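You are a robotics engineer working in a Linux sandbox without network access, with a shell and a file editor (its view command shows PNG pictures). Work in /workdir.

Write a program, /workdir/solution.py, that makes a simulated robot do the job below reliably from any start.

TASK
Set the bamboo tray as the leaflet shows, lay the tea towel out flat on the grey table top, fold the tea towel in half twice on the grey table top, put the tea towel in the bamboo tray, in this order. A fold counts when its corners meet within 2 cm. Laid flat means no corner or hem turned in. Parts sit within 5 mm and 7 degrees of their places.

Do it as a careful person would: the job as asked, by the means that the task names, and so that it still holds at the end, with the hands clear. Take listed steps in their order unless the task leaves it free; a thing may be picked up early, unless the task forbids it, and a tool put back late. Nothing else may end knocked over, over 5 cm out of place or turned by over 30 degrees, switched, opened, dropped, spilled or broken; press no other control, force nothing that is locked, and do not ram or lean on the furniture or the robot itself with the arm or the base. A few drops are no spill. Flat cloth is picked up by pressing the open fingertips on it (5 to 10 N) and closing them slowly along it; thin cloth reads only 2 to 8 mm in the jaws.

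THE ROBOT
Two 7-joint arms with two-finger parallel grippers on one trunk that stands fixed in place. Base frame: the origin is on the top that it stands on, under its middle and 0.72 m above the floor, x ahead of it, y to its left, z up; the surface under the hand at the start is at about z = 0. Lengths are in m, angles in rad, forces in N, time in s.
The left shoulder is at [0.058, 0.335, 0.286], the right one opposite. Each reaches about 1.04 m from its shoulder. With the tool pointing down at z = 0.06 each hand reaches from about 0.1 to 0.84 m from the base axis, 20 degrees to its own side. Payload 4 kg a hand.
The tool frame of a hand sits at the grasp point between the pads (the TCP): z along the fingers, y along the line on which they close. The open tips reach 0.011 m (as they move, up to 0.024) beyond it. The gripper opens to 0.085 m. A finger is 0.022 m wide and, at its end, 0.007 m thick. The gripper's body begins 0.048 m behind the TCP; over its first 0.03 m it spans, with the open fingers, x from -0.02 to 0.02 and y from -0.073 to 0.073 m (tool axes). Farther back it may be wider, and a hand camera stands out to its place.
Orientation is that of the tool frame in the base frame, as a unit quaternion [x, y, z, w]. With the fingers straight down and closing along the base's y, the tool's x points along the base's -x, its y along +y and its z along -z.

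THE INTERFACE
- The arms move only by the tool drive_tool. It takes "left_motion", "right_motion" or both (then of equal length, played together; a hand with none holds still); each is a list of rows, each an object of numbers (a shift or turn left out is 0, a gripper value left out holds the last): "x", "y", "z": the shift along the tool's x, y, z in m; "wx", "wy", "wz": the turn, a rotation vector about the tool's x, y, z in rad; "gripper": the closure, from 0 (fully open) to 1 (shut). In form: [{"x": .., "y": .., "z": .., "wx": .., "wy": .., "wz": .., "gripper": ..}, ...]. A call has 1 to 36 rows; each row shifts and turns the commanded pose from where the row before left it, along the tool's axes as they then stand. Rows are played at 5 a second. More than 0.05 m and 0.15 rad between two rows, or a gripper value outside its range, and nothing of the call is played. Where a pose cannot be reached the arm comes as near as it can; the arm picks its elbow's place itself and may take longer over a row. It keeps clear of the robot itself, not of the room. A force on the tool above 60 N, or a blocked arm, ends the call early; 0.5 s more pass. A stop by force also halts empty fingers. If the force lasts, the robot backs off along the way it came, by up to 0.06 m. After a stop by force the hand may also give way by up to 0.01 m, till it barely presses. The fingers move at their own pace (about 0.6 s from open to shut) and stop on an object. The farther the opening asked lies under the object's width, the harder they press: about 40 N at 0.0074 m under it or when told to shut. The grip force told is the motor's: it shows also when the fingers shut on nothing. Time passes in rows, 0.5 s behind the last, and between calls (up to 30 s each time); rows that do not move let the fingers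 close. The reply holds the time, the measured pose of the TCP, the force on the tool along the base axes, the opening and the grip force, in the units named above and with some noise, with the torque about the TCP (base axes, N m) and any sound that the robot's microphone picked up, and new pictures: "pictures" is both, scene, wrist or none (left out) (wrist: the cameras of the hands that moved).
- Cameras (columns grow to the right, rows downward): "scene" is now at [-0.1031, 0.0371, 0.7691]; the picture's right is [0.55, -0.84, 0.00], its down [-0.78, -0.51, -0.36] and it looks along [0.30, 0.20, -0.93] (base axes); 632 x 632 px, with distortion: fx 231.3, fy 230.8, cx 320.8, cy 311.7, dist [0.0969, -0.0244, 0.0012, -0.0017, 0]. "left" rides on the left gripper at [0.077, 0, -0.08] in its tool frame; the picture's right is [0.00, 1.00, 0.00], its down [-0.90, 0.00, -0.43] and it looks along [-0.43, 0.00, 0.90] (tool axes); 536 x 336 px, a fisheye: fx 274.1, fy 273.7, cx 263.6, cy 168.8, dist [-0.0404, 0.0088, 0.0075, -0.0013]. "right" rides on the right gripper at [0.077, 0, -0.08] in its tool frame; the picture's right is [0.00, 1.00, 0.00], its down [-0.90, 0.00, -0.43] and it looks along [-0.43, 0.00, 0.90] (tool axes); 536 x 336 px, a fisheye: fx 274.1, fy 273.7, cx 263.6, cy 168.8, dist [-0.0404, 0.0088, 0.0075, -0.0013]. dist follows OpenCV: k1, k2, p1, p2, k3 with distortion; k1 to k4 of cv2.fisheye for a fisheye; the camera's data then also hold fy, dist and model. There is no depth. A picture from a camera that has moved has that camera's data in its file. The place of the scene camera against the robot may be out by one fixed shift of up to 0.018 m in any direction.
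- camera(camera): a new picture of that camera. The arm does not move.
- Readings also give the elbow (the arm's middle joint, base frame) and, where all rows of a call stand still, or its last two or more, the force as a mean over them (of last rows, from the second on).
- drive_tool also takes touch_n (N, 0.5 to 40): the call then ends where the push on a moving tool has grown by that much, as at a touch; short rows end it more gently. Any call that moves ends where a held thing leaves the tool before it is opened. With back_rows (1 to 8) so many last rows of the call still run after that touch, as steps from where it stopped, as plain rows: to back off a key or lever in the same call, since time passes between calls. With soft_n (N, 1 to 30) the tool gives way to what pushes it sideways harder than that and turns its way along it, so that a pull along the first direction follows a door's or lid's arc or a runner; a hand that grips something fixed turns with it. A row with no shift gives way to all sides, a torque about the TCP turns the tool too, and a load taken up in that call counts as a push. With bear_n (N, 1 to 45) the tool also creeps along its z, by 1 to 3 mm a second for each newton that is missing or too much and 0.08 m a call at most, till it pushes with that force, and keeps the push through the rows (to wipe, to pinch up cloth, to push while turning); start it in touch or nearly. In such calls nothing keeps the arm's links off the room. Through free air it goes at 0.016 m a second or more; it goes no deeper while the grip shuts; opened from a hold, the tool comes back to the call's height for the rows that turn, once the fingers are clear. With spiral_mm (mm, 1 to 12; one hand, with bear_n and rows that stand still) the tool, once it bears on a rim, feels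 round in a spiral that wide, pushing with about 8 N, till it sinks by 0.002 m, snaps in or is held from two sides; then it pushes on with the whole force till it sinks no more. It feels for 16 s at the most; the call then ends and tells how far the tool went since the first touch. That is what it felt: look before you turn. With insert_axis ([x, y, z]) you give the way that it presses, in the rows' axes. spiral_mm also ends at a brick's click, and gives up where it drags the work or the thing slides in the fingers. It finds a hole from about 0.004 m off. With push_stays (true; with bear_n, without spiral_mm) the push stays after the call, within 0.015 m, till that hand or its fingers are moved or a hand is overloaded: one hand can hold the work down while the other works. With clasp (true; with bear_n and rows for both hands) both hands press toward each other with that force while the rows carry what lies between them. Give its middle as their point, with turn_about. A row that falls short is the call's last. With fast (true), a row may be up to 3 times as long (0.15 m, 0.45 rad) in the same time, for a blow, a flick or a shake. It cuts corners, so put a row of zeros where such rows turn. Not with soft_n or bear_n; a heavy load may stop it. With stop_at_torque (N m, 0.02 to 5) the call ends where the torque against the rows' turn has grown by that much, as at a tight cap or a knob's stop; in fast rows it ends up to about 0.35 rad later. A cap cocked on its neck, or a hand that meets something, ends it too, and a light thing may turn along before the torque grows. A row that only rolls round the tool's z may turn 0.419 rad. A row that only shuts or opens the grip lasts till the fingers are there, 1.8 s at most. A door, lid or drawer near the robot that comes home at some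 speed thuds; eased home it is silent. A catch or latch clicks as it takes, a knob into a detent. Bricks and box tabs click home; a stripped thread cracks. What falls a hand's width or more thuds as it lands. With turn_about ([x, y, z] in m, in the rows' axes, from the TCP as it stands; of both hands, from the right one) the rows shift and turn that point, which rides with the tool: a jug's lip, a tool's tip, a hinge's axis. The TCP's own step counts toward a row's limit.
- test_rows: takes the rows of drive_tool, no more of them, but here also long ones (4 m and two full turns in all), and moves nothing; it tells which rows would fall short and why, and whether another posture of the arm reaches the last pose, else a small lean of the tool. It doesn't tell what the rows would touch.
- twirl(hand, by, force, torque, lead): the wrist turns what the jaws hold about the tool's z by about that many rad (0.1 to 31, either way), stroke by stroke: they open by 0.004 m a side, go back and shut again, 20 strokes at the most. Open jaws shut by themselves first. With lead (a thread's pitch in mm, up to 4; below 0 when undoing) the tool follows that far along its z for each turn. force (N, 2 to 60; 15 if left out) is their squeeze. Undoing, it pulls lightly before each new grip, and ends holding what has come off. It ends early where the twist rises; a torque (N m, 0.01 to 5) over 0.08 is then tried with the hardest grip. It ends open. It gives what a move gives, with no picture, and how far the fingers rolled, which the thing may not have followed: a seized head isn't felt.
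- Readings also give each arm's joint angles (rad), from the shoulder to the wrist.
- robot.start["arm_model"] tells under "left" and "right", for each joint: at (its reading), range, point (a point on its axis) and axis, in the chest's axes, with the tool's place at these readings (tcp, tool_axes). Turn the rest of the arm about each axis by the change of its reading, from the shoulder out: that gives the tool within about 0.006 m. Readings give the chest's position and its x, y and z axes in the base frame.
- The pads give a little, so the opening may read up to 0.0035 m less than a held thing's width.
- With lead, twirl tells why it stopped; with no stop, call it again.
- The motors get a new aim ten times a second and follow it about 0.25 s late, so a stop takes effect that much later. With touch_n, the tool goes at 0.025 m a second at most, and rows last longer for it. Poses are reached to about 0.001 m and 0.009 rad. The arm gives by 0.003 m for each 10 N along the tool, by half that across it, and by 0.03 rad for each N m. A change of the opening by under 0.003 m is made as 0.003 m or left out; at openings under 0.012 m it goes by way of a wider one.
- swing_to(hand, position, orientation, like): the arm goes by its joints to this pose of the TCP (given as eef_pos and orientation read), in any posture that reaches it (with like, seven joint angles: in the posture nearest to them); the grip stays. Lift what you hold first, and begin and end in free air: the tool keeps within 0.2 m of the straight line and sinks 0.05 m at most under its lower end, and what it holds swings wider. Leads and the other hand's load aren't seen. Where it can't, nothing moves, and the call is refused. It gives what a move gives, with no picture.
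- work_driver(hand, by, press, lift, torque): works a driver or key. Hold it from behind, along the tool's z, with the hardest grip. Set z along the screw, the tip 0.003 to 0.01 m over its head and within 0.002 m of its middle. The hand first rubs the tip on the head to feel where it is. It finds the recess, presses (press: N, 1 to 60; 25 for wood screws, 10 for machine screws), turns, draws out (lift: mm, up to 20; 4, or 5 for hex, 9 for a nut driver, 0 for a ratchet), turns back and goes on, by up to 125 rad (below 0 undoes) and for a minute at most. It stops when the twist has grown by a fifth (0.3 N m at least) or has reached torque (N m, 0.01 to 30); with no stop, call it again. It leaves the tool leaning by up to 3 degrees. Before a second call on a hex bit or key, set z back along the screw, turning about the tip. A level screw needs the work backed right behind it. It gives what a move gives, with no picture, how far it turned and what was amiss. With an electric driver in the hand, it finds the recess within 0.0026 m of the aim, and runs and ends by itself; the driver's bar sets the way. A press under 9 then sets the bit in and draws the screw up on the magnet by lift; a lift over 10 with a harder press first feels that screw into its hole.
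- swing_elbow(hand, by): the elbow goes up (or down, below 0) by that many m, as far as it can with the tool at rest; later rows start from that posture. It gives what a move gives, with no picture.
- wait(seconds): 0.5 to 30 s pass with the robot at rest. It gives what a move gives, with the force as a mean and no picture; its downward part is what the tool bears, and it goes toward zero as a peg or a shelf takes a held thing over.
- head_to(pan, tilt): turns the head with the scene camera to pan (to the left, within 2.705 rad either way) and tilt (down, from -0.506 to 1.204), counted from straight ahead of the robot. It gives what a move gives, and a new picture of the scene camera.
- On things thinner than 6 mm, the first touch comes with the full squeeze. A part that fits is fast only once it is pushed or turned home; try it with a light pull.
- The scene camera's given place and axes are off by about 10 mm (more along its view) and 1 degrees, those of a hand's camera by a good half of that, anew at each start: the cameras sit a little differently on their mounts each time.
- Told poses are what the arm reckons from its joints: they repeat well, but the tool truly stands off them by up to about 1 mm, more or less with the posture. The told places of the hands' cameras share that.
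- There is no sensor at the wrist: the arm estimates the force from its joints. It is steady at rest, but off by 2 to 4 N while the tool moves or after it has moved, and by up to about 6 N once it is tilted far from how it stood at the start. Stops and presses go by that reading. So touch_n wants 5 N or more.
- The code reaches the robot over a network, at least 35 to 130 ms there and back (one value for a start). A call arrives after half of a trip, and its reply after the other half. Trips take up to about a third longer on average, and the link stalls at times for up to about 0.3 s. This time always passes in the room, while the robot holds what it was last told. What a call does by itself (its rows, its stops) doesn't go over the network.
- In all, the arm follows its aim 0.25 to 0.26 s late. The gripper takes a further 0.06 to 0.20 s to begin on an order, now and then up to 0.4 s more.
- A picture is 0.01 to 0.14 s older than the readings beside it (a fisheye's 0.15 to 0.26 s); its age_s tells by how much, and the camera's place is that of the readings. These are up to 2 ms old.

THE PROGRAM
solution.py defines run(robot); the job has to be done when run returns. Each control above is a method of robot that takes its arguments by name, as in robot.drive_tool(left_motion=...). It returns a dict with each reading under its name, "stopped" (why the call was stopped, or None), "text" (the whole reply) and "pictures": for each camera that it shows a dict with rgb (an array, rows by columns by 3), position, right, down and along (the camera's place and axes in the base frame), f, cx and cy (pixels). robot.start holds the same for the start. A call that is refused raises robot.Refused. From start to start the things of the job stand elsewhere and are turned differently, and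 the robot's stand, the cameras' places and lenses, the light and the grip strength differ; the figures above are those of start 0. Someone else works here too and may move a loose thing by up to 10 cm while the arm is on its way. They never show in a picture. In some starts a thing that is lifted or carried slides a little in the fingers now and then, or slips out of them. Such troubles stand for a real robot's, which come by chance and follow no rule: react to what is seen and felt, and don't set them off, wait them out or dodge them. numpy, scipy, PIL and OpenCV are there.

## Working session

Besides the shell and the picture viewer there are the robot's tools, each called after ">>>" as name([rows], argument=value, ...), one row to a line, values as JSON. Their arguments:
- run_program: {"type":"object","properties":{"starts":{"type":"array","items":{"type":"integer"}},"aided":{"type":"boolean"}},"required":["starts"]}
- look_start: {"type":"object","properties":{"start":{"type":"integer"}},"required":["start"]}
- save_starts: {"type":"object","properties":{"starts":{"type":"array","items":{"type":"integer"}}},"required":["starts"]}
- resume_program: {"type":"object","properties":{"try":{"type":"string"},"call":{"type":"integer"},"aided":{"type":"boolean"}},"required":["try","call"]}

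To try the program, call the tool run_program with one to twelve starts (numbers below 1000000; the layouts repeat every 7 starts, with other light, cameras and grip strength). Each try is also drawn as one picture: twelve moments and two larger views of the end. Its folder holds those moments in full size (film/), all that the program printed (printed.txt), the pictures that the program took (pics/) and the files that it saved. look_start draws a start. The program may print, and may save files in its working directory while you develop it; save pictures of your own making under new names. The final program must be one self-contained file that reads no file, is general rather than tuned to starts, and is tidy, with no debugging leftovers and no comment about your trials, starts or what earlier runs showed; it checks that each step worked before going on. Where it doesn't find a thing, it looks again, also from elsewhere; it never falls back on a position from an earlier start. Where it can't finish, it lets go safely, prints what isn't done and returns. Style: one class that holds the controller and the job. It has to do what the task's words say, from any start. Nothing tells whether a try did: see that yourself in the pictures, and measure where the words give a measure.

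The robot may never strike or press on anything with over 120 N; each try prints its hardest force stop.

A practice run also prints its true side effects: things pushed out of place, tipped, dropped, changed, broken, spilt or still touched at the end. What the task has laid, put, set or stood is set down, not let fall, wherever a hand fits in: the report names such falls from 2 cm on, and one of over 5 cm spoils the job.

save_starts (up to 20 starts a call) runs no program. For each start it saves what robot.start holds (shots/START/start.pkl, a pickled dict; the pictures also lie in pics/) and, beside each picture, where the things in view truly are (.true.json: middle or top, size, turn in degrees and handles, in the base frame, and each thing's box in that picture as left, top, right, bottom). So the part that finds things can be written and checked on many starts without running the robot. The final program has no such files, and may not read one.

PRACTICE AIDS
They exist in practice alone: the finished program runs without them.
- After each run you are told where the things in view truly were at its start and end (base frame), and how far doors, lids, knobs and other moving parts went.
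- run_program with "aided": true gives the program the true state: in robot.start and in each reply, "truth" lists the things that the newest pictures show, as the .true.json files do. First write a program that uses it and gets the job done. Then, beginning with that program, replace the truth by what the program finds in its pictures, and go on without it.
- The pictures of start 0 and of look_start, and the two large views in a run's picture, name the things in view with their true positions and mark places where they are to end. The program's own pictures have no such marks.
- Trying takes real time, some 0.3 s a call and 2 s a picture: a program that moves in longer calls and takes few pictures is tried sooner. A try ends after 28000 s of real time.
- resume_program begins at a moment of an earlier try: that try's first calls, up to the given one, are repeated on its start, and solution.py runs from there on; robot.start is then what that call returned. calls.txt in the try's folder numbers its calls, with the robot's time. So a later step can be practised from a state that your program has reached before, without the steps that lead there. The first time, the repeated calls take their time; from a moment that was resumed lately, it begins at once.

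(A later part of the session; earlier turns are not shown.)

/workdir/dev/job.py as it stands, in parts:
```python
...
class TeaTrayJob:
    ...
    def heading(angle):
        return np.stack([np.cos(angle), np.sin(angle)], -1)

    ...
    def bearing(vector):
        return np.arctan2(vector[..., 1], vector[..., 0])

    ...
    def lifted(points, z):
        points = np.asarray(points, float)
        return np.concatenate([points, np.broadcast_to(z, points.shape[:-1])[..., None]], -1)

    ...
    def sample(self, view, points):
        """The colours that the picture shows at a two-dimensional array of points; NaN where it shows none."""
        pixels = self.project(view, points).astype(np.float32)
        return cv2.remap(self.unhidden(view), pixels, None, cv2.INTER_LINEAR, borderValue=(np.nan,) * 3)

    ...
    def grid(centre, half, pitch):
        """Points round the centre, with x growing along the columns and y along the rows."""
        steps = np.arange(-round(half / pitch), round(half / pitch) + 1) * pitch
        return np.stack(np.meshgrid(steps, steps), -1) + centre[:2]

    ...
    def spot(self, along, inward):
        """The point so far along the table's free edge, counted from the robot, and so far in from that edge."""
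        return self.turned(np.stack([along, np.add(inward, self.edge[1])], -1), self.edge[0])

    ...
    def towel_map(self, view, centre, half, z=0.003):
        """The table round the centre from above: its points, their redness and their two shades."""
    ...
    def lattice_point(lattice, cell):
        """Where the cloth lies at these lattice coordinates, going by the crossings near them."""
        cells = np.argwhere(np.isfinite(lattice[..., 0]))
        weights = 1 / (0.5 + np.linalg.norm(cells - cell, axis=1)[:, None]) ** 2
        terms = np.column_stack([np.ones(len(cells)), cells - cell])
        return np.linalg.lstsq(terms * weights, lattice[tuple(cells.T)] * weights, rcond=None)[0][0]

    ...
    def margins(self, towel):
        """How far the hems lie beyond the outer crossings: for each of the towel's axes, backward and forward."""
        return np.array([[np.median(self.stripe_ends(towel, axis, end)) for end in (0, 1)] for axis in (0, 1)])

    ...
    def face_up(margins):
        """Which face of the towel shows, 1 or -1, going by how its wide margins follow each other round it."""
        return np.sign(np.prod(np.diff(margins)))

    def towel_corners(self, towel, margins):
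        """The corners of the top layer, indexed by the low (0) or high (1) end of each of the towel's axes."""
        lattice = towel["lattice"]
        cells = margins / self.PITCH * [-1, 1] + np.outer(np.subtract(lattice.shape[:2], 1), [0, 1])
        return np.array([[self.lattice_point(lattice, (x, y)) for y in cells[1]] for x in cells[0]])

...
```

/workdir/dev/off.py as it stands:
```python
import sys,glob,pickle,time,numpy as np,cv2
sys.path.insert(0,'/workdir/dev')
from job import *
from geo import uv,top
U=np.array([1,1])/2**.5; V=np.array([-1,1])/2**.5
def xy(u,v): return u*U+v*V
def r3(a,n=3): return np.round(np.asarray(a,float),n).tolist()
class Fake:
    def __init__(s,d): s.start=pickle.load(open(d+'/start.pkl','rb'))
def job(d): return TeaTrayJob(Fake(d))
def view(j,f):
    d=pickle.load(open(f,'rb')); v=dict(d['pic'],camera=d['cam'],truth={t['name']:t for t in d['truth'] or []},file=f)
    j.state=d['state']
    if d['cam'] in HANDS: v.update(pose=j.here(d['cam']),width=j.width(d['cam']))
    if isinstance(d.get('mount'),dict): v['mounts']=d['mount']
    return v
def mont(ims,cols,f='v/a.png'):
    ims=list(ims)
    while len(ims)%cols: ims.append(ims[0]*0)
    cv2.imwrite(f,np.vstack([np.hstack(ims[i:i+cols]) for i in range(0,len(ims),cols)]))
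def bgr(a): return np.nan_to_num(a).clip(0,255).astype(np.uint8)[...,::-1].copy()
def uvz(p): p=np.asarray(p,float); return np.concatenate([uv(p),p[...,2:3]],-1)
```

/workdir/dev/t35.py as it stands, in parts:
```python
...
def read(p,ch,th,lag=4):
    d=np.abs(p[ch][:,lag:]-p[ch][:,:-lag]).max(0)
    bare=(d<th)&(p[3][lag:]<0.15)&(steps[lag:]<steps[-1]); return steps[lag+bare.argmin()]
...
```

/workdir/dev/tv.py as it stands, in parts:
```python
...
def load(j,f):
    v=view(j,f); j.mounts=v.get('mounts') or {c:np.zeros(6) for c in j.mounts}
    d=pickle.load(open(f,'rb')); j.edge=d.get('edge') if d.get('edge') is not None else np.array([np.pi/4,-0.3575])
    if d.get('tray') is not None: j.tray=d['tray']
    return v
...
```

View /workdir/v/a.png

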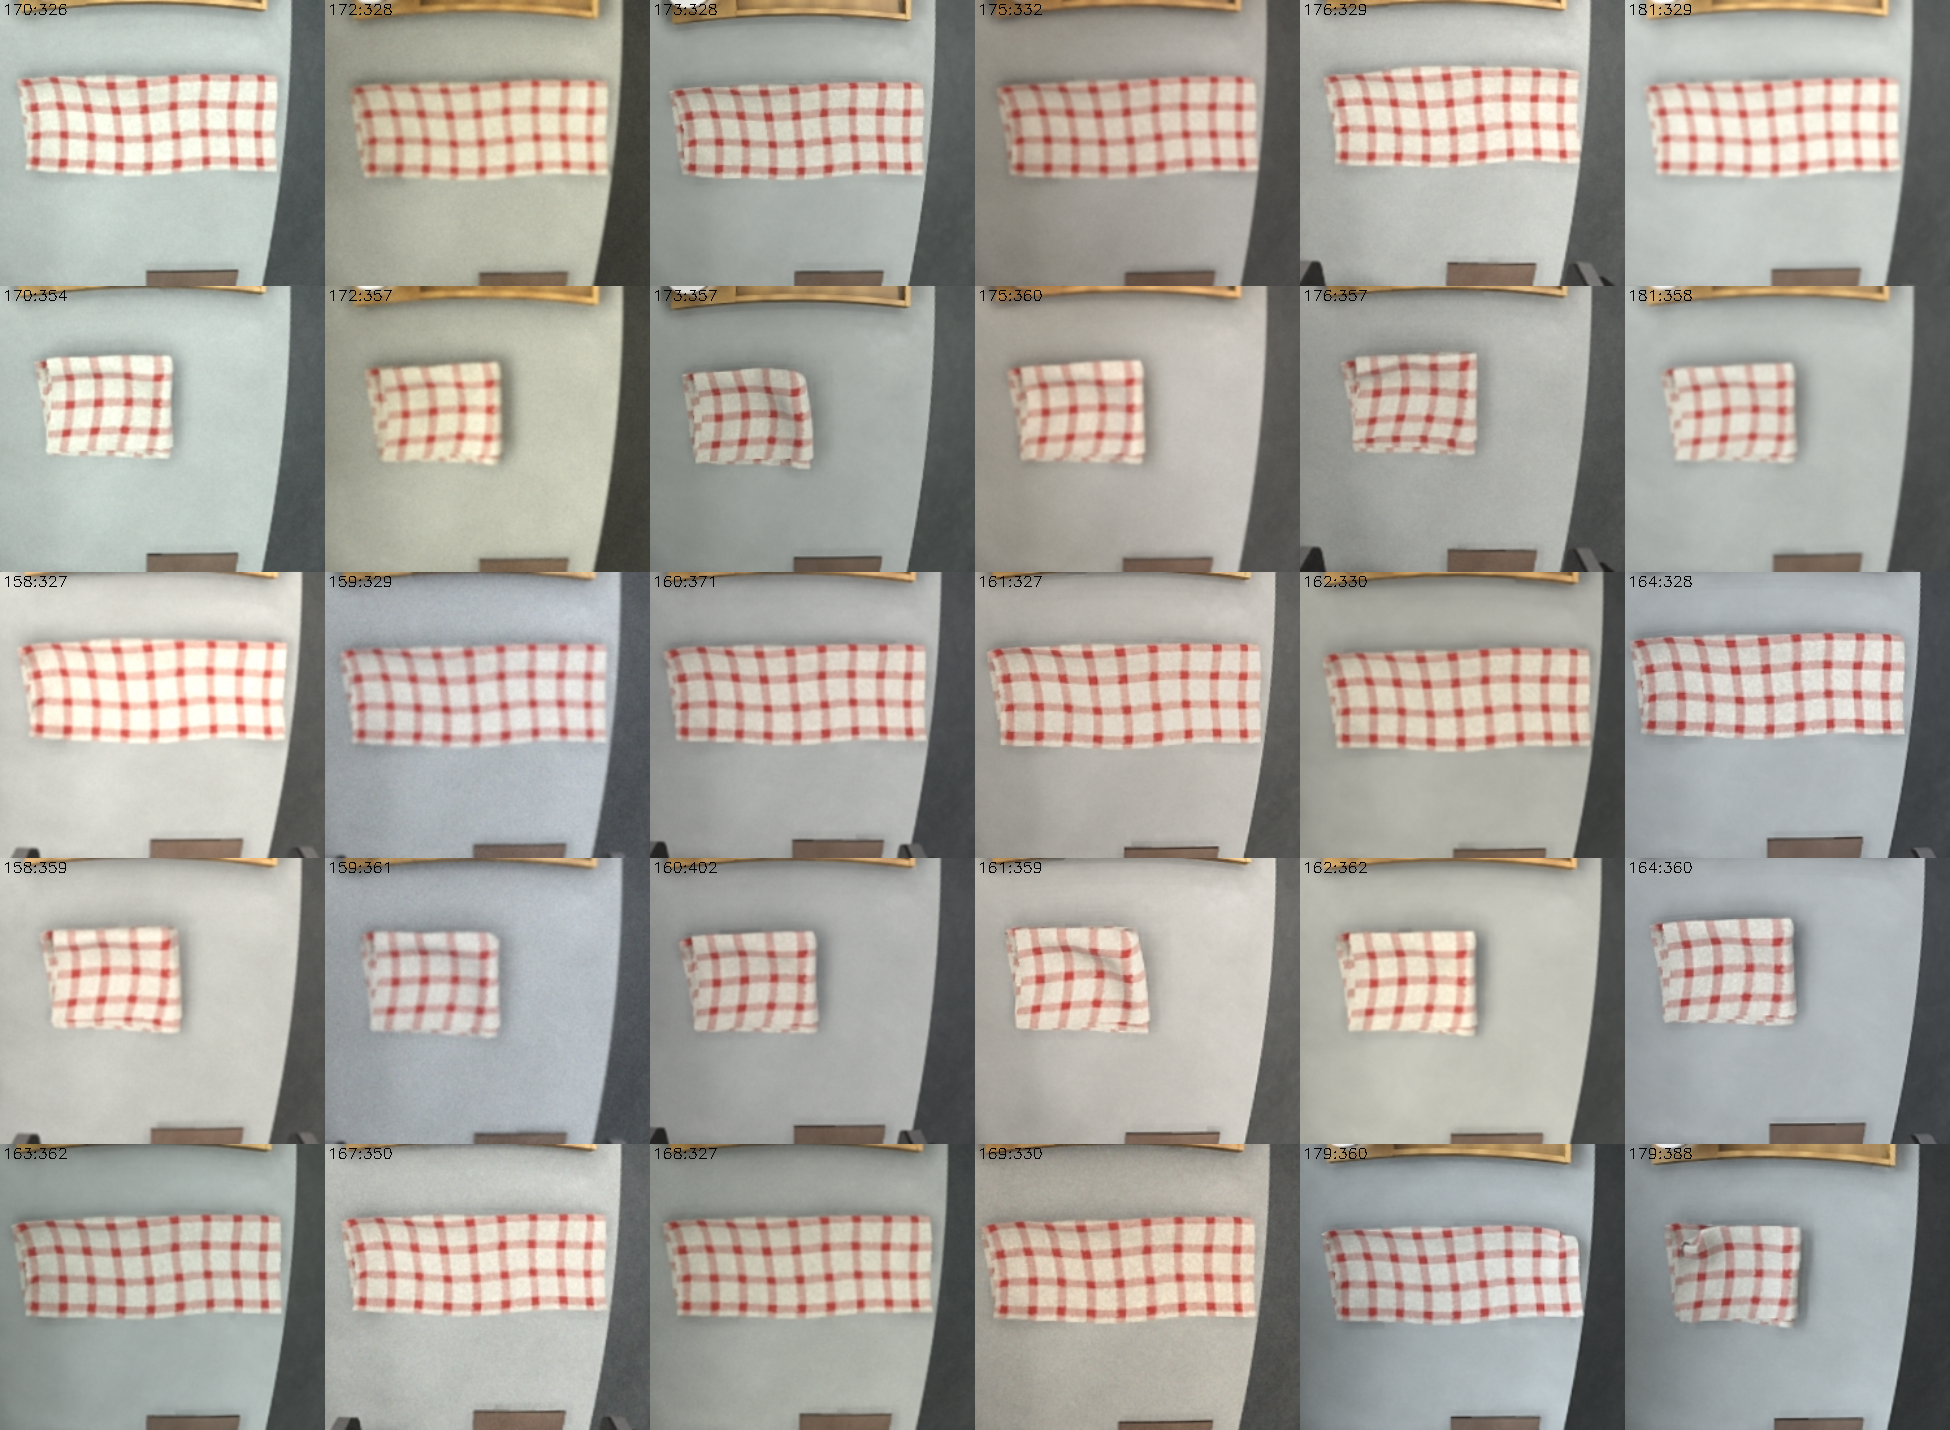

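```bash
cd /workdir; cat dev/tv.py | head -40; grep -h "FLAT" runs/078_start158/log.txt | head -3; sed -n 1,60p src/55_spread.py; sed -n 275,330p src/55_spread.py
```

```text
import sys,os; sys.path.insert(0,'/workdir/dev')
from off import *
def draw(j,v,H=0.23,m=None,res=0.001,extra=None):
    t=v['truth'].get('tea towel'); c=None if t is None else np.array(t['own_corners'])
    if m is None: m=uv(c).mean(0)
    g=j.grid(np.array(m),H,res)[::-1]
    im=bgr(j.sample(v,j.lifted(g[...,:1]*U+g[...,1:]*V,0.003)))
    im=(im*(170/max(60,j.table_colour(v).mean()))).clip(0,255).astype(np.uint8)
    px=lambda p:(int(round((uv(p)[0]-m[0]+H)/res)),int(round((m[1]+H-uv(p)[1])/res)))
    tm=j.towel_map(v,xy(*m),H+0.06)
    if tm is not None:
        for o in j.outlines(tm['area']):
            pts=tm['points'][o[:,0,1],o[:,0,0]]; cv2.polylines(im,[np.array([px(p) for p in pts])],True,(0,200,200),1)
        for d,w,l,h in zip(tm['dots'],tm['ways'],tm['lengths'],tm['hems']>=0):
            cv2.circle(im,px(d),5 if h.sum()>1 else 1,(255,0,0) if h.sum()>1 else (0,0,0),-1)
            for k in range(4):
                if h[k]: cv2.line(im,px(d),px(d+w[k]*l[k]),(255,0,0),2)
    if c is not None:
        for k,p in enumerate(c): cv2.circle(im,px(p),2,(0,160,0),-1); cv2.putText(im,str(k),px(p),0,0.5,(0,160,0),2)
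    if extra: extra(im,px,tm)
    return im,tm
def load(j,f):
    v=view(j,f); j.mounts=v.get('mounts') or {c:np.zeros(6) for c in j.mounts}
    d=pickle.load(open(f,'rb')); j.edge=d.get('edge') if d.get('edge') is not None else np.array([np.pi/4,-0.3575])
    if d.get('tray') is not None: j.tray=d['tray']
    return v
if __name__=='__main__':
    j=job('runs/032_start4'); ims=[]
    for f in sys.argv[2:]:
        t0=time.time(); im,tm=draw(j,load(j,f),H=0.21,res=0.0011); ims.append(im); print(f,None if tm is None else (len(tm['dots']),tm['hems'].sum()),round(time.time()-t0,2))
    mont(ims,int(sys.argv[1]))
NOTE REP FLAT 264  z [2, 9, 17, 3] 0.98 0.017

    # ------------------------------------------------------------------ spreading the towel

    def park(self, *hands):
        """Takes the hands up and out of the way."""
        spots = {"left": self.over(0.68, 0.34, 0.33), "right": self.over(-0.08, -0.26, 0.3, -60)}
        ways = {}
        for hand in hands:
            pose = self.here(hand)
            ways[hand] = [self.reachable(hand, self.pose(pose, max(pose[2], 0.2), pose[3], pose[4:])), spots[hand]]
        self.follow(ways, opening=0.085)
        for hand in hands:
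            if abs(self.state[hand + "_joint angles"][2]) > 0.9:
                self.swing(hand, spots[hand])

    def see_towel(self):
        """The map of the free part of the table, or None if the towel doesn't show there."""
        middle = self.spot(0.3, 0.2)
        if self.on_table(self.here("left"))[0] < 0.6 or self.here("left")[2] < 0.3:
            self.park("left")
        self.rise("right", 0.15)
        self.move("right", self.viewpoint("right", self.lifted(middle, 0), 0.405, self.edge[0]), opening=0.085)
        return self.towel_map(self.look("right"), middle, 0.34)

    def can_pinch(self, hand, point, yaw, opening=PINCH):
        pose = self.reachable(hand, self.pose(point, 0.024, yaw), level=True)
        points = self.hand_points(pose, opening + self.deeper)
        tips = self.turned(points[points[:, 2] < 0.01, :2] - self.board[:2], -self.board[2])
        off_board = (np.abs(tips) > self.BOARD + 0.005).any(1).all()
        return self.on_table(point)[1] > 0.012 and off_board and self.clearance(points) > 0.006 \
            and self.posture(hand, pose) is not None

    def pinch(self, poses, openings):
        """Presses the open fingertips on the cloth and closes them slowly along it.

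        False if a hand has none; the next pinch is then wider, and farther in from the hem.
        """
        def at(*heights):
            return {hand: [self.reachable(hand, self.pose(pose, z, pose[3]), level=z < 0.1) for z in heights]
                    for hand, pose in poses.items()}

        def jaws(*parts):
            return {hand: [{"gripper": self.closure(part * (opening + self.deeper))} for part in parts]
                    for hand, opening in zip(poses, openings)}

        widest = max(openings) + self.deeper
        self.drive(jaws(1))
        self.follow(at(0.2, 0.07, 0.038))
        self.follow(at(self.tip_reach(widest) + 0.004), step=0.004, touch_n=5)
        self.drive(jaws(1, 1, *np.linspace(1, 0, 1 + round(widest / 0.0095)), 0), bear_n=8)
        self.follow({hand: [self.raised(self.here(hand), 0.008)] for hand in poses})
        caught = all(self.has_cloth(hand) for hand in poses)
        self.deeper = 0.0 if caught else min(self.deeper + 0.008, 0.024)
        if not caught:
            self.let_go(list(poses))
        return caught

    def straddle(self, towel, hand, pose):
        """The place and the opening for a pinch; at a narrow tip of the towel both fingers come down beside it."""
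        along, across = self.turned(towel["points"][towel["area"]] - pose[:2], -pose[3]).T
        beyond = (towel["dots"] - middle) @ self.heading(direction + np.pi / 2)
        self.backward = len(beyond) >= 48 and beyond.mean() > 0 and not self.backward
        return self.lay_out(*grips, long_hem=len(beyond) >= 45 and np.ptp(beyond) < 0.27)

    def lies_ready(self, towel):
        """Whether the towel lies open on the free table, with its long sides along the table's edge."""
        if not self.lies_open(towel):
            return False
        along, inward = self.on_table(self.towel_corners(towel, self.margins(towel))).T
        self.note('ready',along,inward)
        return 0.1 < along.min() < along.max() < 0.507 and 0 < inward.min() < inward.max() < 0.4 \
            and np.ptp(along) > np.ptp(inward) + 0.04

    def spread_towel(self):
        """Picks the towel up and lays it down till it lies flat; gives its map.

        When laying no longer brings more of its crossings to light, it is drawn out anew by another part.
        """
        most, idle, allowed = 0, 0, 0.006
        while self.state["time_s"] < self.PATIENCE:
            towel = self.see_towel()
            self.mark('SEEN')
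            if self.lies_ready(towel):
                hems, corners = self.turned_in(towel)
                if max(hems, corners.max()) < 0.035:
                    places = self.towel_corners(towel, self.margins(towel))
                    for ends in np.ndindex(2, 2):
                        if ends[1] or corners[ends] > 0.0045:
                            self.iron(places[ends], (2 * np.array(ends) - 1) @ self.towel_axes(towel) / np.sqrt(2))
                    towel = self.see_towel()
                    self.mark('IRONED')
                    if self.lies_open(towel) and max(map(np.max, self.turned_in(towel))) < allowed:
                        return towel
                    allowed = min(allowed + 0.003, 0.012)
            shown = 0 if towel is None else len(towel["dots"])
            grips = None
            if shown <= 5:
                towel = self.search_towel()
            elif most == 0 and shown < 45:
                grips = self.diagonal_grips(towel) or self.hem_grips(towel)
            elif shown > most + 3 or idle < (2 if shown < 48 else 8):
                grips = self.hem_grips(towel)
            if grips is None:
                self.draw_out(towel)
                most = 0
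            elif (laid := self.lay_anew(towel, grips, most == 0)) is not None:
                idle = 1 if shown > most + 3 else idle + 1
                most = max(most, shown) if laid else 0
            self.note('held',[self.here(hand)[:2] for hand in HANDS])
        raise RuntimeError("the tea towel could not be laid flat")
```

```bash
cd /workdir; cat > dev/t30.py <<'E'
import sys; sys.path.insert(0,'/workdir/dev')
from tv import *
import re
for R in sorted(glob.glob('/workdir/runs/078_start*')+glob.glob('/workdir/runs/077_start*')):
    j=job(R); j.note=lambda *a:None
    log=open(R+'/log.txt').read()
    for m in re.finditer(r'REP FLAT (\d+)',log):
        n=int(m.group(1)); fs=sorted(glob.glob(R+'/p*_right.pkl')); f=[x for x in fs if int(x.split('/p')[-1][:4])<=n][-1]
        v=load(j,f); t=j.towel_map(v,j.spot(0.3,0.2),0.34); mg=j.margins(t)
        first = j.PITCH / 2 - 0.006 * np.sign(np.diff(mg).ravel())
        r,l=(j.lattice_point(t["lattice"], (p - first) / j.PITCH) for p in np.array([[0.023, 0.1445], [0.327, 0.1445]]))
        R0,L0=j.towel_corners(t,mg).mean(1); mid=(R0+L0)/2; d=j.bearing(L0-R0); sp=np.linalg.norm(L0-R0)-0.06
        mid=mid+0.0057*j.heading(d+np.pi/2); d+=0.008
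        ro,lo=mid-sp/2*j.heading(d),mid+sp/2*j.heading(d)
        nxt=re.search(r'REP FOLD1 .*',log[m.end():])
        print(R[-3:],n,np.round(mg.ravel()*1e3),int(j.face_up(mg)),'new-old r',np.round((uv(r)-uv(ro))*1e3,1),'l',np.round((uv(l)-uv(lo))*1e3,1),nxt.group(0)[9:50] if nxt else '')
E
timeout 200 python3 dev/t30.py
```

```text
146 331 [15. 26. 26. 14.] -1 new-old r [-10.6   1. ] l [-7.9 -1.5]  353 01:14/8|17 23:-2/-16|17 z [5, 2, 5, 
147 411 [26. 15. 26. 14.] 1 new-old r [0.2 1. ] l [ 1.6 -0.4]  433 01:-6/-1|6 23:6/1|8 z [1, 1, 11, 6] 
148 412 [26. 15. 14. 25.] -1 new-old r [ 0.4 -0.8] l [ 2.3 -3.4]  434 01:5/1|7 23:1/-1|11 z [7, 2, 6, 17] 
149 282 [27. 15. 26. 14.] 1 new-old r [0.9 0.4] l [ 1.8 -2. ]  304 01:-5/5|10 23:4/1|9 z [6, 13, 9, 1] 
150 468 [15. 26. 26. 14.] -1 new-old r [-12.8   1.4] l [-8.4 -0.7]  490 01:-6/-1|6 23:4/-1|7 z [1, 1, 6, 1] 
151 345 [26. 15. 26. 14.] 1 new-old r [0.2 0.8] l [ 2.2 -0.7]  368 01:17/-13|24 23:8/16|18 z [7, 18, 13
152 265 [26. 14. 26. 14.] 1 new-old r [ 0.1 -0.1] l [ 4.4 -1.8]  287 01:-2/1|11 23:6/-1|8 z [1, 12, 6, 1]
153 265 [26. 14. 26. 15.] 1 new-old r [-0.4 -0.6] l [ 3.1 -2.4]  287 01:-8/1|13 23:3/-1|5 z [1, 11, 5, 1]
154 356 [26. 14. 26. 14.] 1 new-old r [0.4 0.4] l [ 3.6 -1.6]  378 01:-1/-1|9 23:6/-1|8 z [1, 10, 7, 1]
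155 294 [26. 15. 26. 14.] 1 new-old r [-0.8  0.2] l [ 2.5 -1.7]  317 01:-1/11|14 23:-19/-8|22 z [1, 10, 8
156 264 [27. 14. 27. 14.] 1 new-old r [0.3 0.6] l [ 1.4 -0.3]  286 01:1/-1|10 23:4/-0|7 z [1, 11, 7, 1]
157 278 [25. 14. 26. 14.] 1 new-old r [-1.6 -0.5] l [ 2.8 -1.3]  300 01:2/-1|10 23:4/1|5 z [1, 11, 4, 1] 
158 264 [27. 15. 28. 15.] 1 new-old r [0.2 0.4] l [0.9 0.4]  286 01:-9/2|14 23:1/-3|13 z [1, 11, 14, 
159 264 [27. 14. 27. 15.] 1 new-old r [1.1 0. ] l [ 1.7 -1. ]  286 01:-4/2|11 23:1/-4|8 z [1, 11, 8, 1]
160 304 [26. 14. 26. 15.] 1 new-old r [-0.5 -1. ] l [ 3.9 -1.8]  326 01:-1/0|8 23:7/-0|9 z [4, 12, 6, 1] 
161 264 [27. 14. 26. 14.] 1 new-old r [1.6 0.2] l [ 2.7 -1.2]  286 01:-1/1|7 23:4/-3|9 z [3, 10, 8, 1] 
162 264 [25. 14. 26. 14.] 1 new-old r [-0.5 -0. ] l [ 4.2 -2.1]  286 01:-2/-1|6 23:4/1|9 z [1, 7, 9, 1] 0
163 294 [27. 14. 26. 14.] 1 new-old r [0.1 0.3] l [ 3.2 -1.2]  317 01:-1/-1|9 23:8/-1|9 z [1, 10, 6, 1]
164 264 [26. 14. 26. 14.] 1 new-old r [-1.1  0.2] l [ 3.  -1.6]  286 01:3/-1|11 23:2/1|14 z [1, 12, 15, 1
165 281 [15. 25. 14. 26.] 1 new-old r [-11.9  -0.4] l [-6.3 -2.9]  303 01:4/-1|5 23:-4/-2|6 z [5, 3, 1, 5] 
166 285 [26. 14. 26. 14.] 1 new-old r [-1.4  0. ] l [ 4.9 -2.8]  307 01:-4/13|16 23:1/-4|5 z [1, 9, 4, 1]
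167 285 [26. 15. 25. 14.] 1 new-old r [-1.7 -0.2] l [ 1.  -1.1]  307 01:2/-4|11 23:2/-2|4 z [6, 16, 9, 7]
168 264 [26. 14. 26. 14.] 1 new-old r [0.2 0.6] l [ 3.9 -2.3]  286 01:2/-4|11 23:6/1|12 z [1, 11, 11, 1
169 264 [26. 15. 26. 15.] 1 new-old r [ 0.2 -0.9] l [ 1.8 -2. ]  286 01:1/-1|9 23:-3/-1|14 z [1, 10, 15, 
```

```bash
cd /workdir; cat dev/off.py | head -50; ls runs/082_start174/pics | tail -4; cat runs/082_start174/pics/325_right.json | head -c 900; sed -n 1,200p src/20_camera.py
```

```text
import sys,glob,pickle,time,numpy as np,cv2
sys.path.insert(0,'/workdir/dev')
from job import *
from geo import uv,top
U=np.array([1,1])/2**.5; V=np.array([-1,1])/2**.5
def xy(u,v): return u*U+v*V
def r3(a,n=3): return np.round(np.asarray(a,float),n).tolist()
class Fake:
    def __init__(s,d): s.start=pickle.load(open(d+'/start.pkl','rb'))
def job(d): return TeaTrayJob(Fake(d))
def view(j,f):
    d=pickle.load(open(f,'rb')); v=dict(d['pic'],camera=d['cam'],truth={t['name']:t for t in d['truth'] or []},file=f)
    j.state=d['state']
    if d['cam'] in HANDS: v.update(pose=j.here(d['cam']),width=j.width(d['cam']))
    if isinstance(d.get('mount'),dict): v['mounts']=d['mount']
    return v
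def mont(ims,cols,f='v/a.png'):
    ims=list(ims)
    while len(ims)%cols: ims.append(ims[0]*0)
    cv2.imwrite(f,np.vstack([np.hstack(ims[i:i+cols]) for i in range(0,len(ims),cols)]))
def bgr(a): return np.nan_to_num(a).clip(0,255).astype(np.uint8)[...,::-1].copy()
def uvz(p): p=np.asarray(p,float); return np.concatenate([uv(p),p[...,2:3]],-1)
642_left.json
642_left.png
645_left.json
645_left.png
{"position": [0.4143, 0.1889, 0.4857], "right": [0.7082, -0.706, 0.0007], "down": [-0.6396, -0.6412, 0.4239], "along": [-0.2988, -0.3007, -0.9057], "f": 274.1, "cx": 263.6, "cy": 168.8, "fy": 273.7, "dist": [-0.0404, 0.0088, 0.0075, -0.0013], "model": "fisheye", "age_s": 0.208}
    # ------------------------------------------------------------------ cameras

    def look(self, camera):
        """A picture taken once the arms have settled."""
        self.state = self.robot.wait(seconds=0.5)
        view = dict(self.robot.camera(camera=camera)["pictures"][camera], camera=camera)
        if camera in HANDS:
            view.update(pose=self.here(camera), width=self.width(camera))
        return view

    def viewpoint(self, hand, target, distance, yaw):
        """A pose within reach from which the hand's camera has the target in the middle of its free view."""
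        away = self.heading(self.bearing(target[:2] - self.foot(hand)))
        if np.linalg.norm(target[:2] - self.foot(hand)) < 0.35:
            away = -away
        for tip in np.arange(0, 1.1, 0.06):
            pose = self.pose(target, 0, yaw, tip * away)
            pose[:3] = target - self.tool_axes(pose) @ [0.05 - 0.25 * distance, 0, distance]
            if self.posture(hand, pose) is not None:
                break
        return pose

    def look_at(self, hand, target, distance, yaw):
        self.move(hand, self.viewpoint(hand, target, distance, yaw))
        return self.look(hand)

    def camera_frame(self, view, mount=None):
        mount = self.mounts[view["camera"]] if mount is None else mount
        axes = np.column_stack([view["right"], view["down"], view["along"]])
        return view["position"] + axes @ mount[:3], axes @ cv2.Rodrigues(mount[3:])[0]

    def project(self, view, points):
        position, axes = self.camera_frame(view)
        x, y, z = np.moveaxis((points - position) @ axes, -1, 0)
        k = view["dist"]
        if view["model"] == "fisheye":
            radius = np.hypot(x, y) + 1e-9
            angle = np.arctan2(radius, z)
            scale = angle * np.polyval([k[3], k[2], k[1], k[0], 1], angle ** 2) / radius
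            a, b, outside = x * scale, y * scale, angle > 1.08
        else:
            x, y = x / np.maximum(z, 0.01), y / np.maximum(z, 0.01)
            square = x * x + y * y
            scale = np.polyval([k[4], k[1], k[0], 1], square)
            a = x * scale + 2 * k[2] * x * y + k[3] * (square + 2 * x * x)
            b = y * scale + 2 * k[3] * x * y + k[2] * (square + 2 * y * y)
            outside = square > 3.5
        pixels = np.stack([view["f"] * a + view["cx"], view["fy"] * b + view["cy"]], -1)
        return np.where(outside[..., None], -99.0, pixels)

    def unhidden(self, view):
        """The picture as floats, blank (NaN) where the camera's own fingers stand in it."""
        picture = view["rgb"].astype(np.float32)
        if view["camera"] in HANDS:
            gap, tip = view["width"] / 2, self.tip_reach(view["width"])
            links = [(0.0125, gap - 0.001, gap + 0.009, tip + 0.001), (0.0125, gap - 0.001, gap + 0.016, tip - 0.038),
                     (0.021, 0.7 * gap - 0.008, 0.6 * gap + 0.042, -0.042), (0.021, 0, 0.07, -0.056)]
            hidden = np.zeros(picture.shape[:2], np.uint8)
            for side in (-1, 1):
                for pair in zip(links, links[1:]):
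                    box = np.array([[x, side * y, z] for half, *ys, z in pair for x in (-half, half) for y in ys])
                    pixels = self.project(view, view["pose"][:3] + box @ self.tool_axes(view["pose"]).T)
                    cv2.fillConvexPoly(hidden, cv2.convexHull(pixels[pixels[:, 0] > -99].astype(np.int32)), 1)
            picture[hidden > 0] = np.nan
        return picture

    def sample(self, view, points):
        """The colours that the picture shows at a two-dimensional array of points; NaN where it shows none."""
        pixels = self.project(view, points).astype(np.float32)
        return cv2.remap(self.unhidden(view), pixels, None, cv2.INTER_LINEAR, borderValue=(np.nan,) * 3)

    @staticmethod
    def grid(centre, half, pitch):
        """Points round the centre, with x growing along the columns and y along the rows."""
        steps = np.arange(-round(half / pitch), round(half / pitch) + 1) * pitch
        return np.stack(np.meshgrid(steps, steps), -1) + centre[:2]

    @staticmethod
    def brightness(colours):
        return colours.mean(-1) / (np.nansum(colours) / (np.isfinite(colours).sum() + 1) + 1)

    @staticmethod
    def warmth(colours):
        return (colours[..., 0] - colours[..., 2]) / (colours.sum(-1) + 20)

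    def edge_points(self, view, shade, points, normals, reach):
        """Where the shade rises most steeply along each normal, and whether that is a clear edge."""
        steps = np.linspace(-reach, reach, 41)
        normals = self.lifted(normals, 0)
        profiles = shade(self.sample(view, points[:, None] + steps[:, None] * normals[:, None]))
        slopes = ndimage.gaussian_filter1d(profiles, max(1, 0.016 / reach), axis=1, order=1, mode="nearest")
        seen = np.isfinite(slopes).all(1)
        slopes = np.nan_to_num(slopes)
        best = slopes[:, 1:-1].argmax(1) + 1
        before, peak, after = (slopes[np.arange(len(points)), best + k] for k in (-1, 0, 1))
        shifts = steps[best] + np.clip((before - after) / (2 * (before - 2 * peak + after) - 1e-9), -1, 1) * reach / 20
        return points + shifts[:, None] * normals, seen & (peak > 0.001) & (peak > before) & (peak > after)

    @staticmethod
    def outlines(mask):
        return cv2.findContours(mask.astype(np.uint8), cv2.RETR_EXTERNAL, cv2.CHAIN_APPROX_NONE)[0]

    def best_rectangle(self, mask, points, size):
        """Middle and turn (x, y, yaw) of the patch in the mask that is a rectangle of these half sides, or None."""
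        best, least = None, 0.022
        for outline in self.outlines(ndimage.binary_opening(mask, iterations=2)):
            corners = points[outline[:, 0, 1], outline[:, 0, 0]].astype(np.float32)
            middle, sides, turn = cv2.minAreaRect(corners)
            for halves, quarter in ((sides, 0), (sides[::-1], 90)):
                error = np.abs(np.divide(halves, 2) - size).max()
                if error < least and cv2.contourArea(cv2.convexHull(corners)) > 0.75 * sides[0] * sides[1]:
                    best, least = np.r_[middle, np.radians(turn + quarter)], error
        return best
```

```bash
cd /workdir; cat > dev/cv.py <<'E'
import sys; sys.path.insert(0,'/workdir/dev')
from tv import *
import json
j=job('/workdir/runs/078_start158'); j.note=lambda *a:None
j.edge=np.array([np.pi/4,-0.3575]); j.mounts={c:np.zeros(6) for c in j.mounts}
j.unhidden=lambda v:v['rgb'].astype(np.float32)
def cview(s,n):
    f=glob.glob(f'/workdir/runs/*_start{s}/pics/{int(n):03d}_right.png')[-1]
    d=json.load(open(f[:-3]+'json')); v={k:(np.array(x) if isinstance(x,list) else x) for k,x in d.items()}
    v.update(rgb=cv2.imread(f)[...,::-1],camera='right'); return v
E
cat > dev/t31.py <<'E'
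from cv import *
ims=[]
for a in sys.argv[1:]:
    s,n,m=a.split(':'); v=cview(s,n); t=j.towel_map(v,j.spot(0.3,0.2),0.34); mg=j.margins(t)
    first = j.PITCH / 2 - 0.006 * np.sign(np.diff(mg).ravel())
    r,l=(j.lattice_point(t["lattice"], (p - first) / j.PITCH) for p in np.array([[0.023, 0.1445], [0.327, 0.1445]]))
    R0,L0=j.towel_corners(t,mg).mean(1); mid=(R0+L0)/2; d=j.bearing(L0-R0); sp=np.linalg.norm(L0-R0)-0.06
    mid=mid+0.0057*j.heading(d+np.pi/2); d+=0.008
    ro,lo=mid-sp/2*j.heading(d),mid+sp/2*j.heading(d)
    print(a,np.round(mg.ravel()*1e3),int(j.face_up(mg)),'new-old r',np.round((uv(r)-uv(ro))*1e3,1),'l',np.round((uv(l)-uv(lo))*1e3,1), round(np.linalg.norm(l-r)*1e3))
E
cd dev; python3 t31.py 170:303:ok 171:363:far 171:534:PUCK 172:305:ok 173:306:ok 174:325:PUCK 174:539:PUCK 175:309:ok 176:306:ok 177:427:PUCK 177:641:ok 178:323:ok 179:336:PUCK 180:414:ok 181:306:ok
```

```text
170:303:ok [27. 14. 26. 15.] 1 new-old r [0.4 0.1] l [ 0.8 -0. ] 300
171:363:far [26. 15. 25. 15.] 1 new-old r [-1.7 -0.1] l [ 0.9 -1.9] 297
171:534:PUCK [15. 25. 26. 15.] -1 new-old r [-6.6  0.1] l [-7.  -1.7] 294
172:305:ok [27. 15. 27. 15.] 1 new-old r [0.9 0.3] l [ 3.  -1.6] 300
173:306:ok [25. 14. 26. 14.] 1 new-old r [-2.  0.] l [ 3.8 -1. ] 296
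174:325:PUCK [26. 15. 26. 14.] 1 new-old r [-0.8 -0.1] l [ 2.7 -2.3] 295
174:539:PUCK [22. 14. 26. 14.] 1 new-old r [-5.2 -0.7] l [ 3.2 -2. ] 295
175:309:ok [27. 15. 26. 15.] 1 new-old r [ 2.2 -0.6] l [ 0.6 -1.2] 299
176:306:ok [25. 15. 25. 15.] 1 new-old r [-3.1 -1.5] l [ 0.5 -1. ] 290
177:427:PUCK [27. 14. 25. 15.] 1 new-old r [ 0.6 -0.3] l [ 1.4 -2.1] 299
177:641:ok [27. 14. 14. 26.] -1 new-old r [ 1.8 -1. ] l [ 3.4 -4.7] 299
178:323:ok [26. 15. 25. 14.] 1 new-old r [-2.3 -0.3] l [ 1.6 -1.8] 299
179:336:PUCK [27. 14. 26. 14.] 1 new-old r [2.3 0.4] l [ 3.8 -2. ] 301
180:414:ok [25. 15. 14. 26.] -1 new-old r [-5.1 -1.6] l [ 1.6 -3.4] 294
181:306:ok [25. 15. 26. 15.] 1 new-old r [-2.6 -0.6] l [ 3.6 -3.2] 297
```

```bash
cd /workdir; cat > dev/t32.py <<'E'
from cv import *
ims=[]
for a in sys.argv[2:]:
    s,n,kind=a.split(':'); v=cview(s,n)
    m={'F':(0.16,0.18),'S':(0.33,0.06),'P':(0.33,0.31)}[kind]; H=0.09
    c=j.spot(*m); g=j.grid(uv(c),H,0.0005)[::-1]; im=bgr(j.sample(v,j.lifted(g[...,:1]*U+g[...,1:]*V,0.005)))
    cv2.putText(im,a,(2,12),0,0.45,(0,0,0),1); ims.append(im)
mont(ims,int(sys.argv[1]),'/workdir/v/a.png')
E
cd dev; python3 t32.py 5 174:325:F 177:427:F 179:336:F 172:305:F 176:306:F 174:349:S 177:449:S 179:360:S 172:328:S 176:329:S 174:377:P 177:477:P 179:388:P 172:357:P 176:357:P; cd ..; grep -n "def sweep" -A42 src/55_spread.py;  grep -n "def comb_out" -A22 src/55_spread.py; grep -n "def pair" -A16 src/55_spread.py
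```

```text
218:    def sweep(self, end, direction, span, skew, sense, way, **combing):
219-        """Lays down what hangs from both hands, going by way of these distances before the end and these heights.
220-
221-        False where one hand has lost its hold, so that the other had to trail the towel.
222-        """
223-        forward = sense * self.heading(direction + np.pi / 2)
224-        if all(self.has_cloth(hand) for hand in HANDS):
225-            poses = (self.pair(end - back * forward, z, direction, span, skew) for back, z in way)
226-            self.follow_pairs(*poses, step=0.025)
227-        holders = [hand for hand in HANDS if self.has_cloth(hand)]
228-        if len(holders) == 2 and self.here("left")[2] < 0.06:
229-            self.comb_out(HANDS, forward, **combing)
230-            self.head = None
231-            return True
232-        idle = [hand for hand in HANDS if hand not in holders[:1]]
233-        self.let_go(idle)
234-        self.park(*idle)
235-        for hand in holders[:1]:
236-            self.trail(hand)
237-        return False
238-
239-    def lay_out(self, middle, direction, span, skew, long_hem):
240-        """Lifts the pinched towel with both hands, pulls it taut between them and lays it down behind them.
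241-
242-        Held by a hem, it is drawn in over the table's edge, which combs out the low hem, or else backward to the edge.
243-        False if it has ended up trailing from one hand.
244-        """
245-        centre, slant = self.spot(0.283, 0.198), self.edge[0] + np.pi / 4
246-        self.follow_pairs(self.pair(middle, 0.12, direction, span - 0.006, skew),
247-                          self.pair((middle + centre) / 2, 0.28, (direction + slant) / 2, span - 0.006, skew),
248-                          self.pair(centre, 0.39, slant, span - 0.006, skew))
249-        if all(self.has_cloth(hand) for hand in HANDS):
250-            self.follow_pairs(self.pair(centre, 0.39, slant, 0.43, skew), step=0.0013, touch_n=5)
251-        span = np.linalg.norm(self.here("left")[:2] - self.here("right")[:2]) - 0.005
252-        self.note('span',span,self.width('left'),self.width('right'),self.backward)
253-        if span > 0.35:
254-            return self.sweep(centre, slant, span, skew, 1,
255-                              [(0.25, 0.39), (0.25, 0.27), (0.17, 0.21), (0.085, 0.135), (0.04, 0.085), (0, 0.034)])
256-        along, inward, z = min(0.308, 0.466 - span / 2), 0.32, 0.225
257-        if span < 0.275 and not long_hem:
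258-            along, inward, z = max(0.305, 0.435 - span / 2), 0.37, 0.305
259-        elif self.backward:
260-            return self.sweep(self.spot(along - 0.008, 0.07), self.edge[0], span, skew, -1,
79:    def comb_out(self, hands, forward, ahead=0.032, higher=0.0):
80-        """Lets go just above the table; the rear fingers brush the pinched parts forward and press them flat."""
81-        starts = {hand: self.here(hand) for hand in hands}
82-        tips = {hand: pose[:2] + self.tip_reach(0) * self.tool_axes(pose)[:2, 2] for hand, pose in starts.items()}
83-
84-        def at(*way):
85-            return {hand: [self.reachable(hand, self.pose(tips[hand] + by * forward, 0.035 + up, pose[3]), level=True)
86-                           for by, up in way] for hand, pose in starts.items()}
87-
88-        self.mark('SUB held%d' % len(hands))
89-        self.set_opening(hands, 0.03, rows=3)
90-        self.mark('SUB open%d' % len(hands))
91-        self.follow(at((0, higher), (ahead, higher), (ahead, 0)), step=0.01)
92-        self.mark('SUB comb%d' % len(hands))
93-        self.drive({hand: [{}] * 6 for hand in hands}, bear_n=8)
94-        self.follow(at((ahead, 0.05)), step=0.02)
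95-
96-    def iron(self, corner, outward):
97-        """Holds the cloth with one fingertip and strokes the other out over the corner, which opens and flattens it."""
98-        anchor = corner - 0.088 * outward
99-        reach = self.bearing(anchor - self.foot("right"))
100-        yaw = reach + self.wrap(2 * (self.bearing(outward) + np.pi / 2 - reach)) / 2
101-        lean = self.reachable("right", self.pose(anchor + 0.04 * outward, 0.02, yaw), level=True)[4:]
165:    def pair(self, middle, z, direction, span, skew):
166-        """Poses for both hands on a line through the middle, the left one toward the direction, cameras inward."""
167-        half = span / 2 * self.heading(direction)
168-        return {"left": self.reachable("left", self.pose(middle + half, z, direction + np.pi + skew), level=z < 0.1),
169-                "right": self.reachable("right", self.pose(middle - half, z, direction + skew), level=z < 0.1)}
170-
171-    def follow_pairs(self, *pairs, **options):
172-        return self.follow({hand: [pair[hand] for pair in pairs] for hand in HANDS}, **options)
173-
174-    def choose_grips(self, options):
175-        """Of the scored pairs of points the best that both hands can pinch, or None."""
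176-        slant = self.edge[0] + np.pi / 4
177-        for score, *points in sorted(options, key=lambda option: -option[0])[:200]:
178-            right, left = sorted(points, key=lambda point: point @ self.heading(slant))
179-            middle, direction, span = (left + right) / 2, self.bearing(left - right), np.linalg.norm(left - right)
180-            direction, skew = slant + self.wrap(direction - slant), 0.45 * (span < 0.225)
181-            places = self.on_table([left, right])
```

View /workdir/v/a.png

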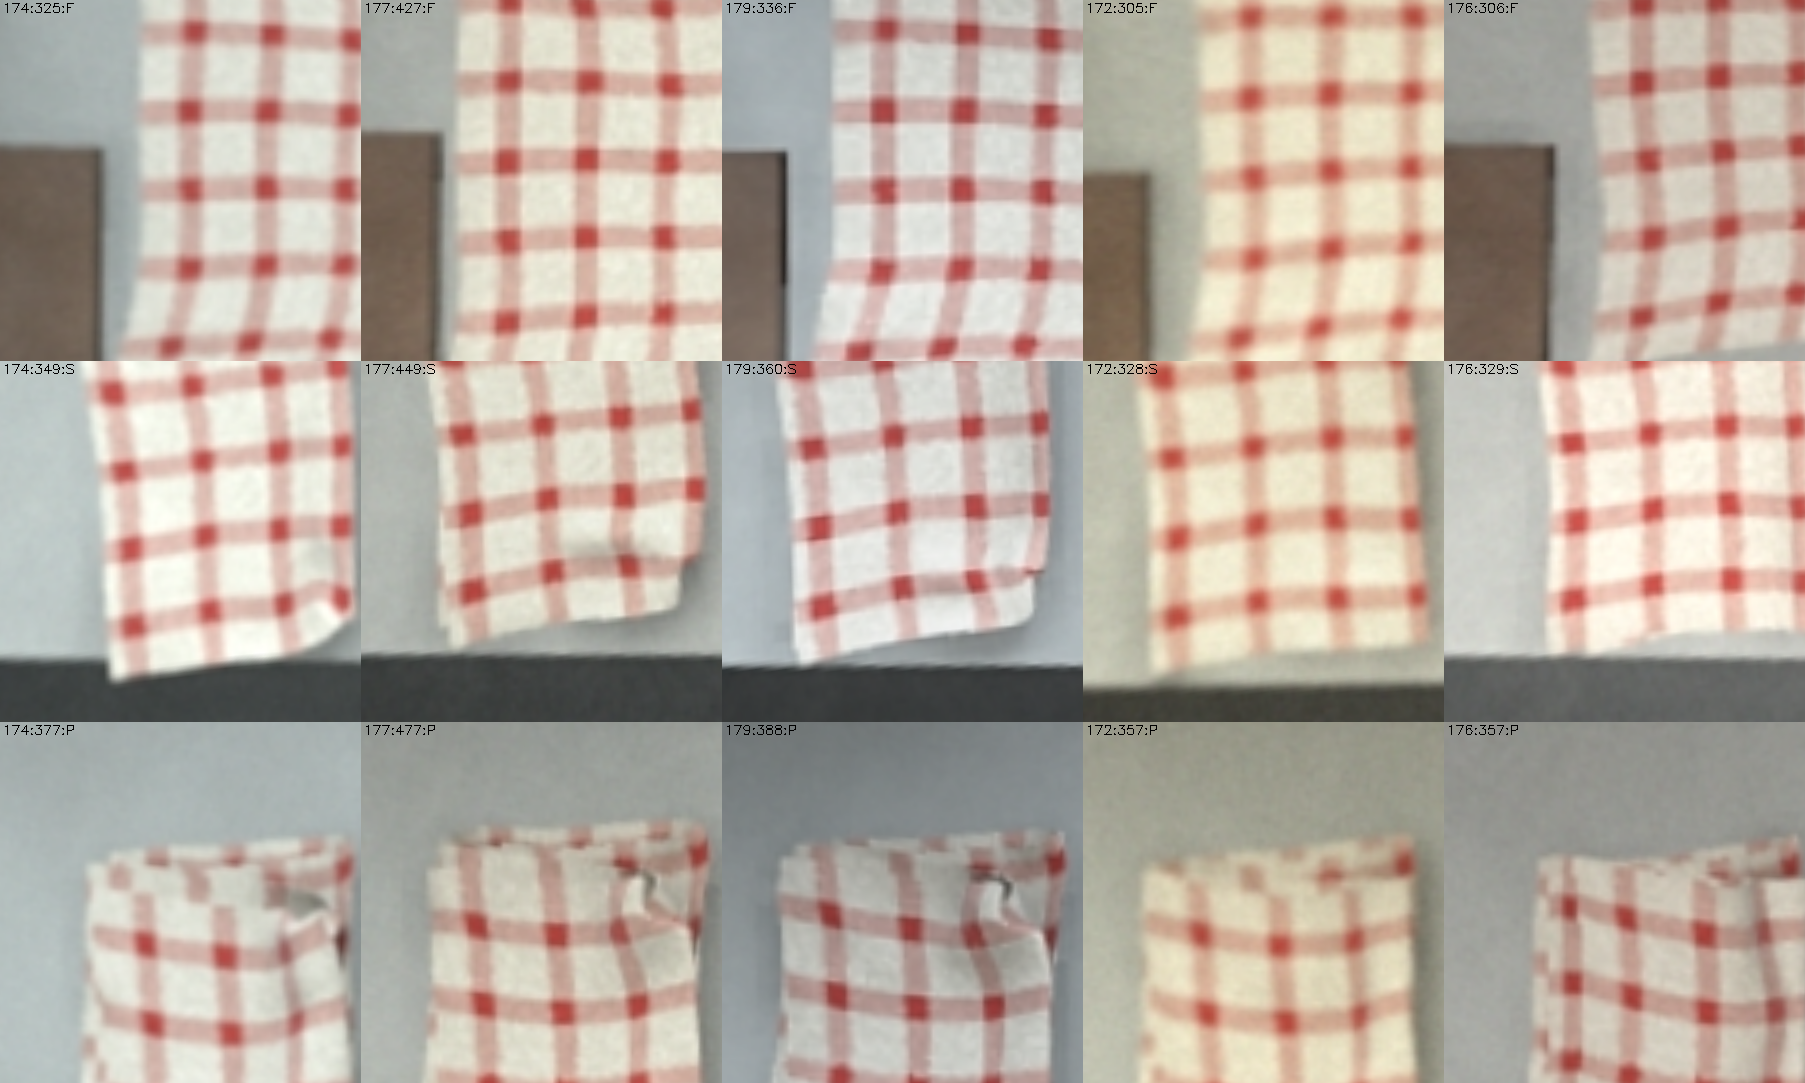

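```bash
cd /workdir; ls runs | cut -c1-3 | uniq -c | tail -14; cat > dev/t33.py <<'E'
import sys; sys.path.insert(0,'/workdir/dev')
from tv import *
import re
ims=[]
for R in sorted(sum((glob.glob(f'/workdir/runs/{b}_start*') for b in sys.argv[1:]),[])):
    try: j=job(R)
    except Exception: continue
    j.note=lambda *a:None
    log=open(R+'/log.txt').read(); fs=sorted(glob.glob(R+'/p*_right.pkl'))
    pick=lambda n:[x for x in fs if int(x.split('/p')[-1][:4])<=n][-1]
    for m in re.finditer(r'REP FLAT (\d+)',log):
        nxt=re.search(r'REP FOLD1 (\d+)',log[m.end():])
        if not nxt: continue
        v=load(j,pick(int(m.group(1)))); t=j.towel_map(v,j.spot(0.3,0.2),0.34); mg=j.margins(t)
        v=load(j,pick(int(nxt.group(1)))); c=uv(j.spot(0.335,0.19))
        g=j.grid(c,0.21,0.0011)[::-1][:,95:-95]; im=bgr(j.sample(v,j.lifted(g[...,:1]*U+g[...,1:]*V,0.004)))
        cv2.putText(im,R[-3:]+' %d %d'%(round(mg[0,0]*1e3),j.face_up(mg)),(2,12),0,0.45,(0,0,0),1); ims.append(im)
mont(ims,10)
E
timeout 250 python3 dev/t33.py 075 076 077 078
```

```text
      1 069
     12 070
      1 071
      1 072
      1 073
      1 074
      1 075
      1 076
     12 077
     12 078
      1 079
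      1 080
      1 081
     12 082
```

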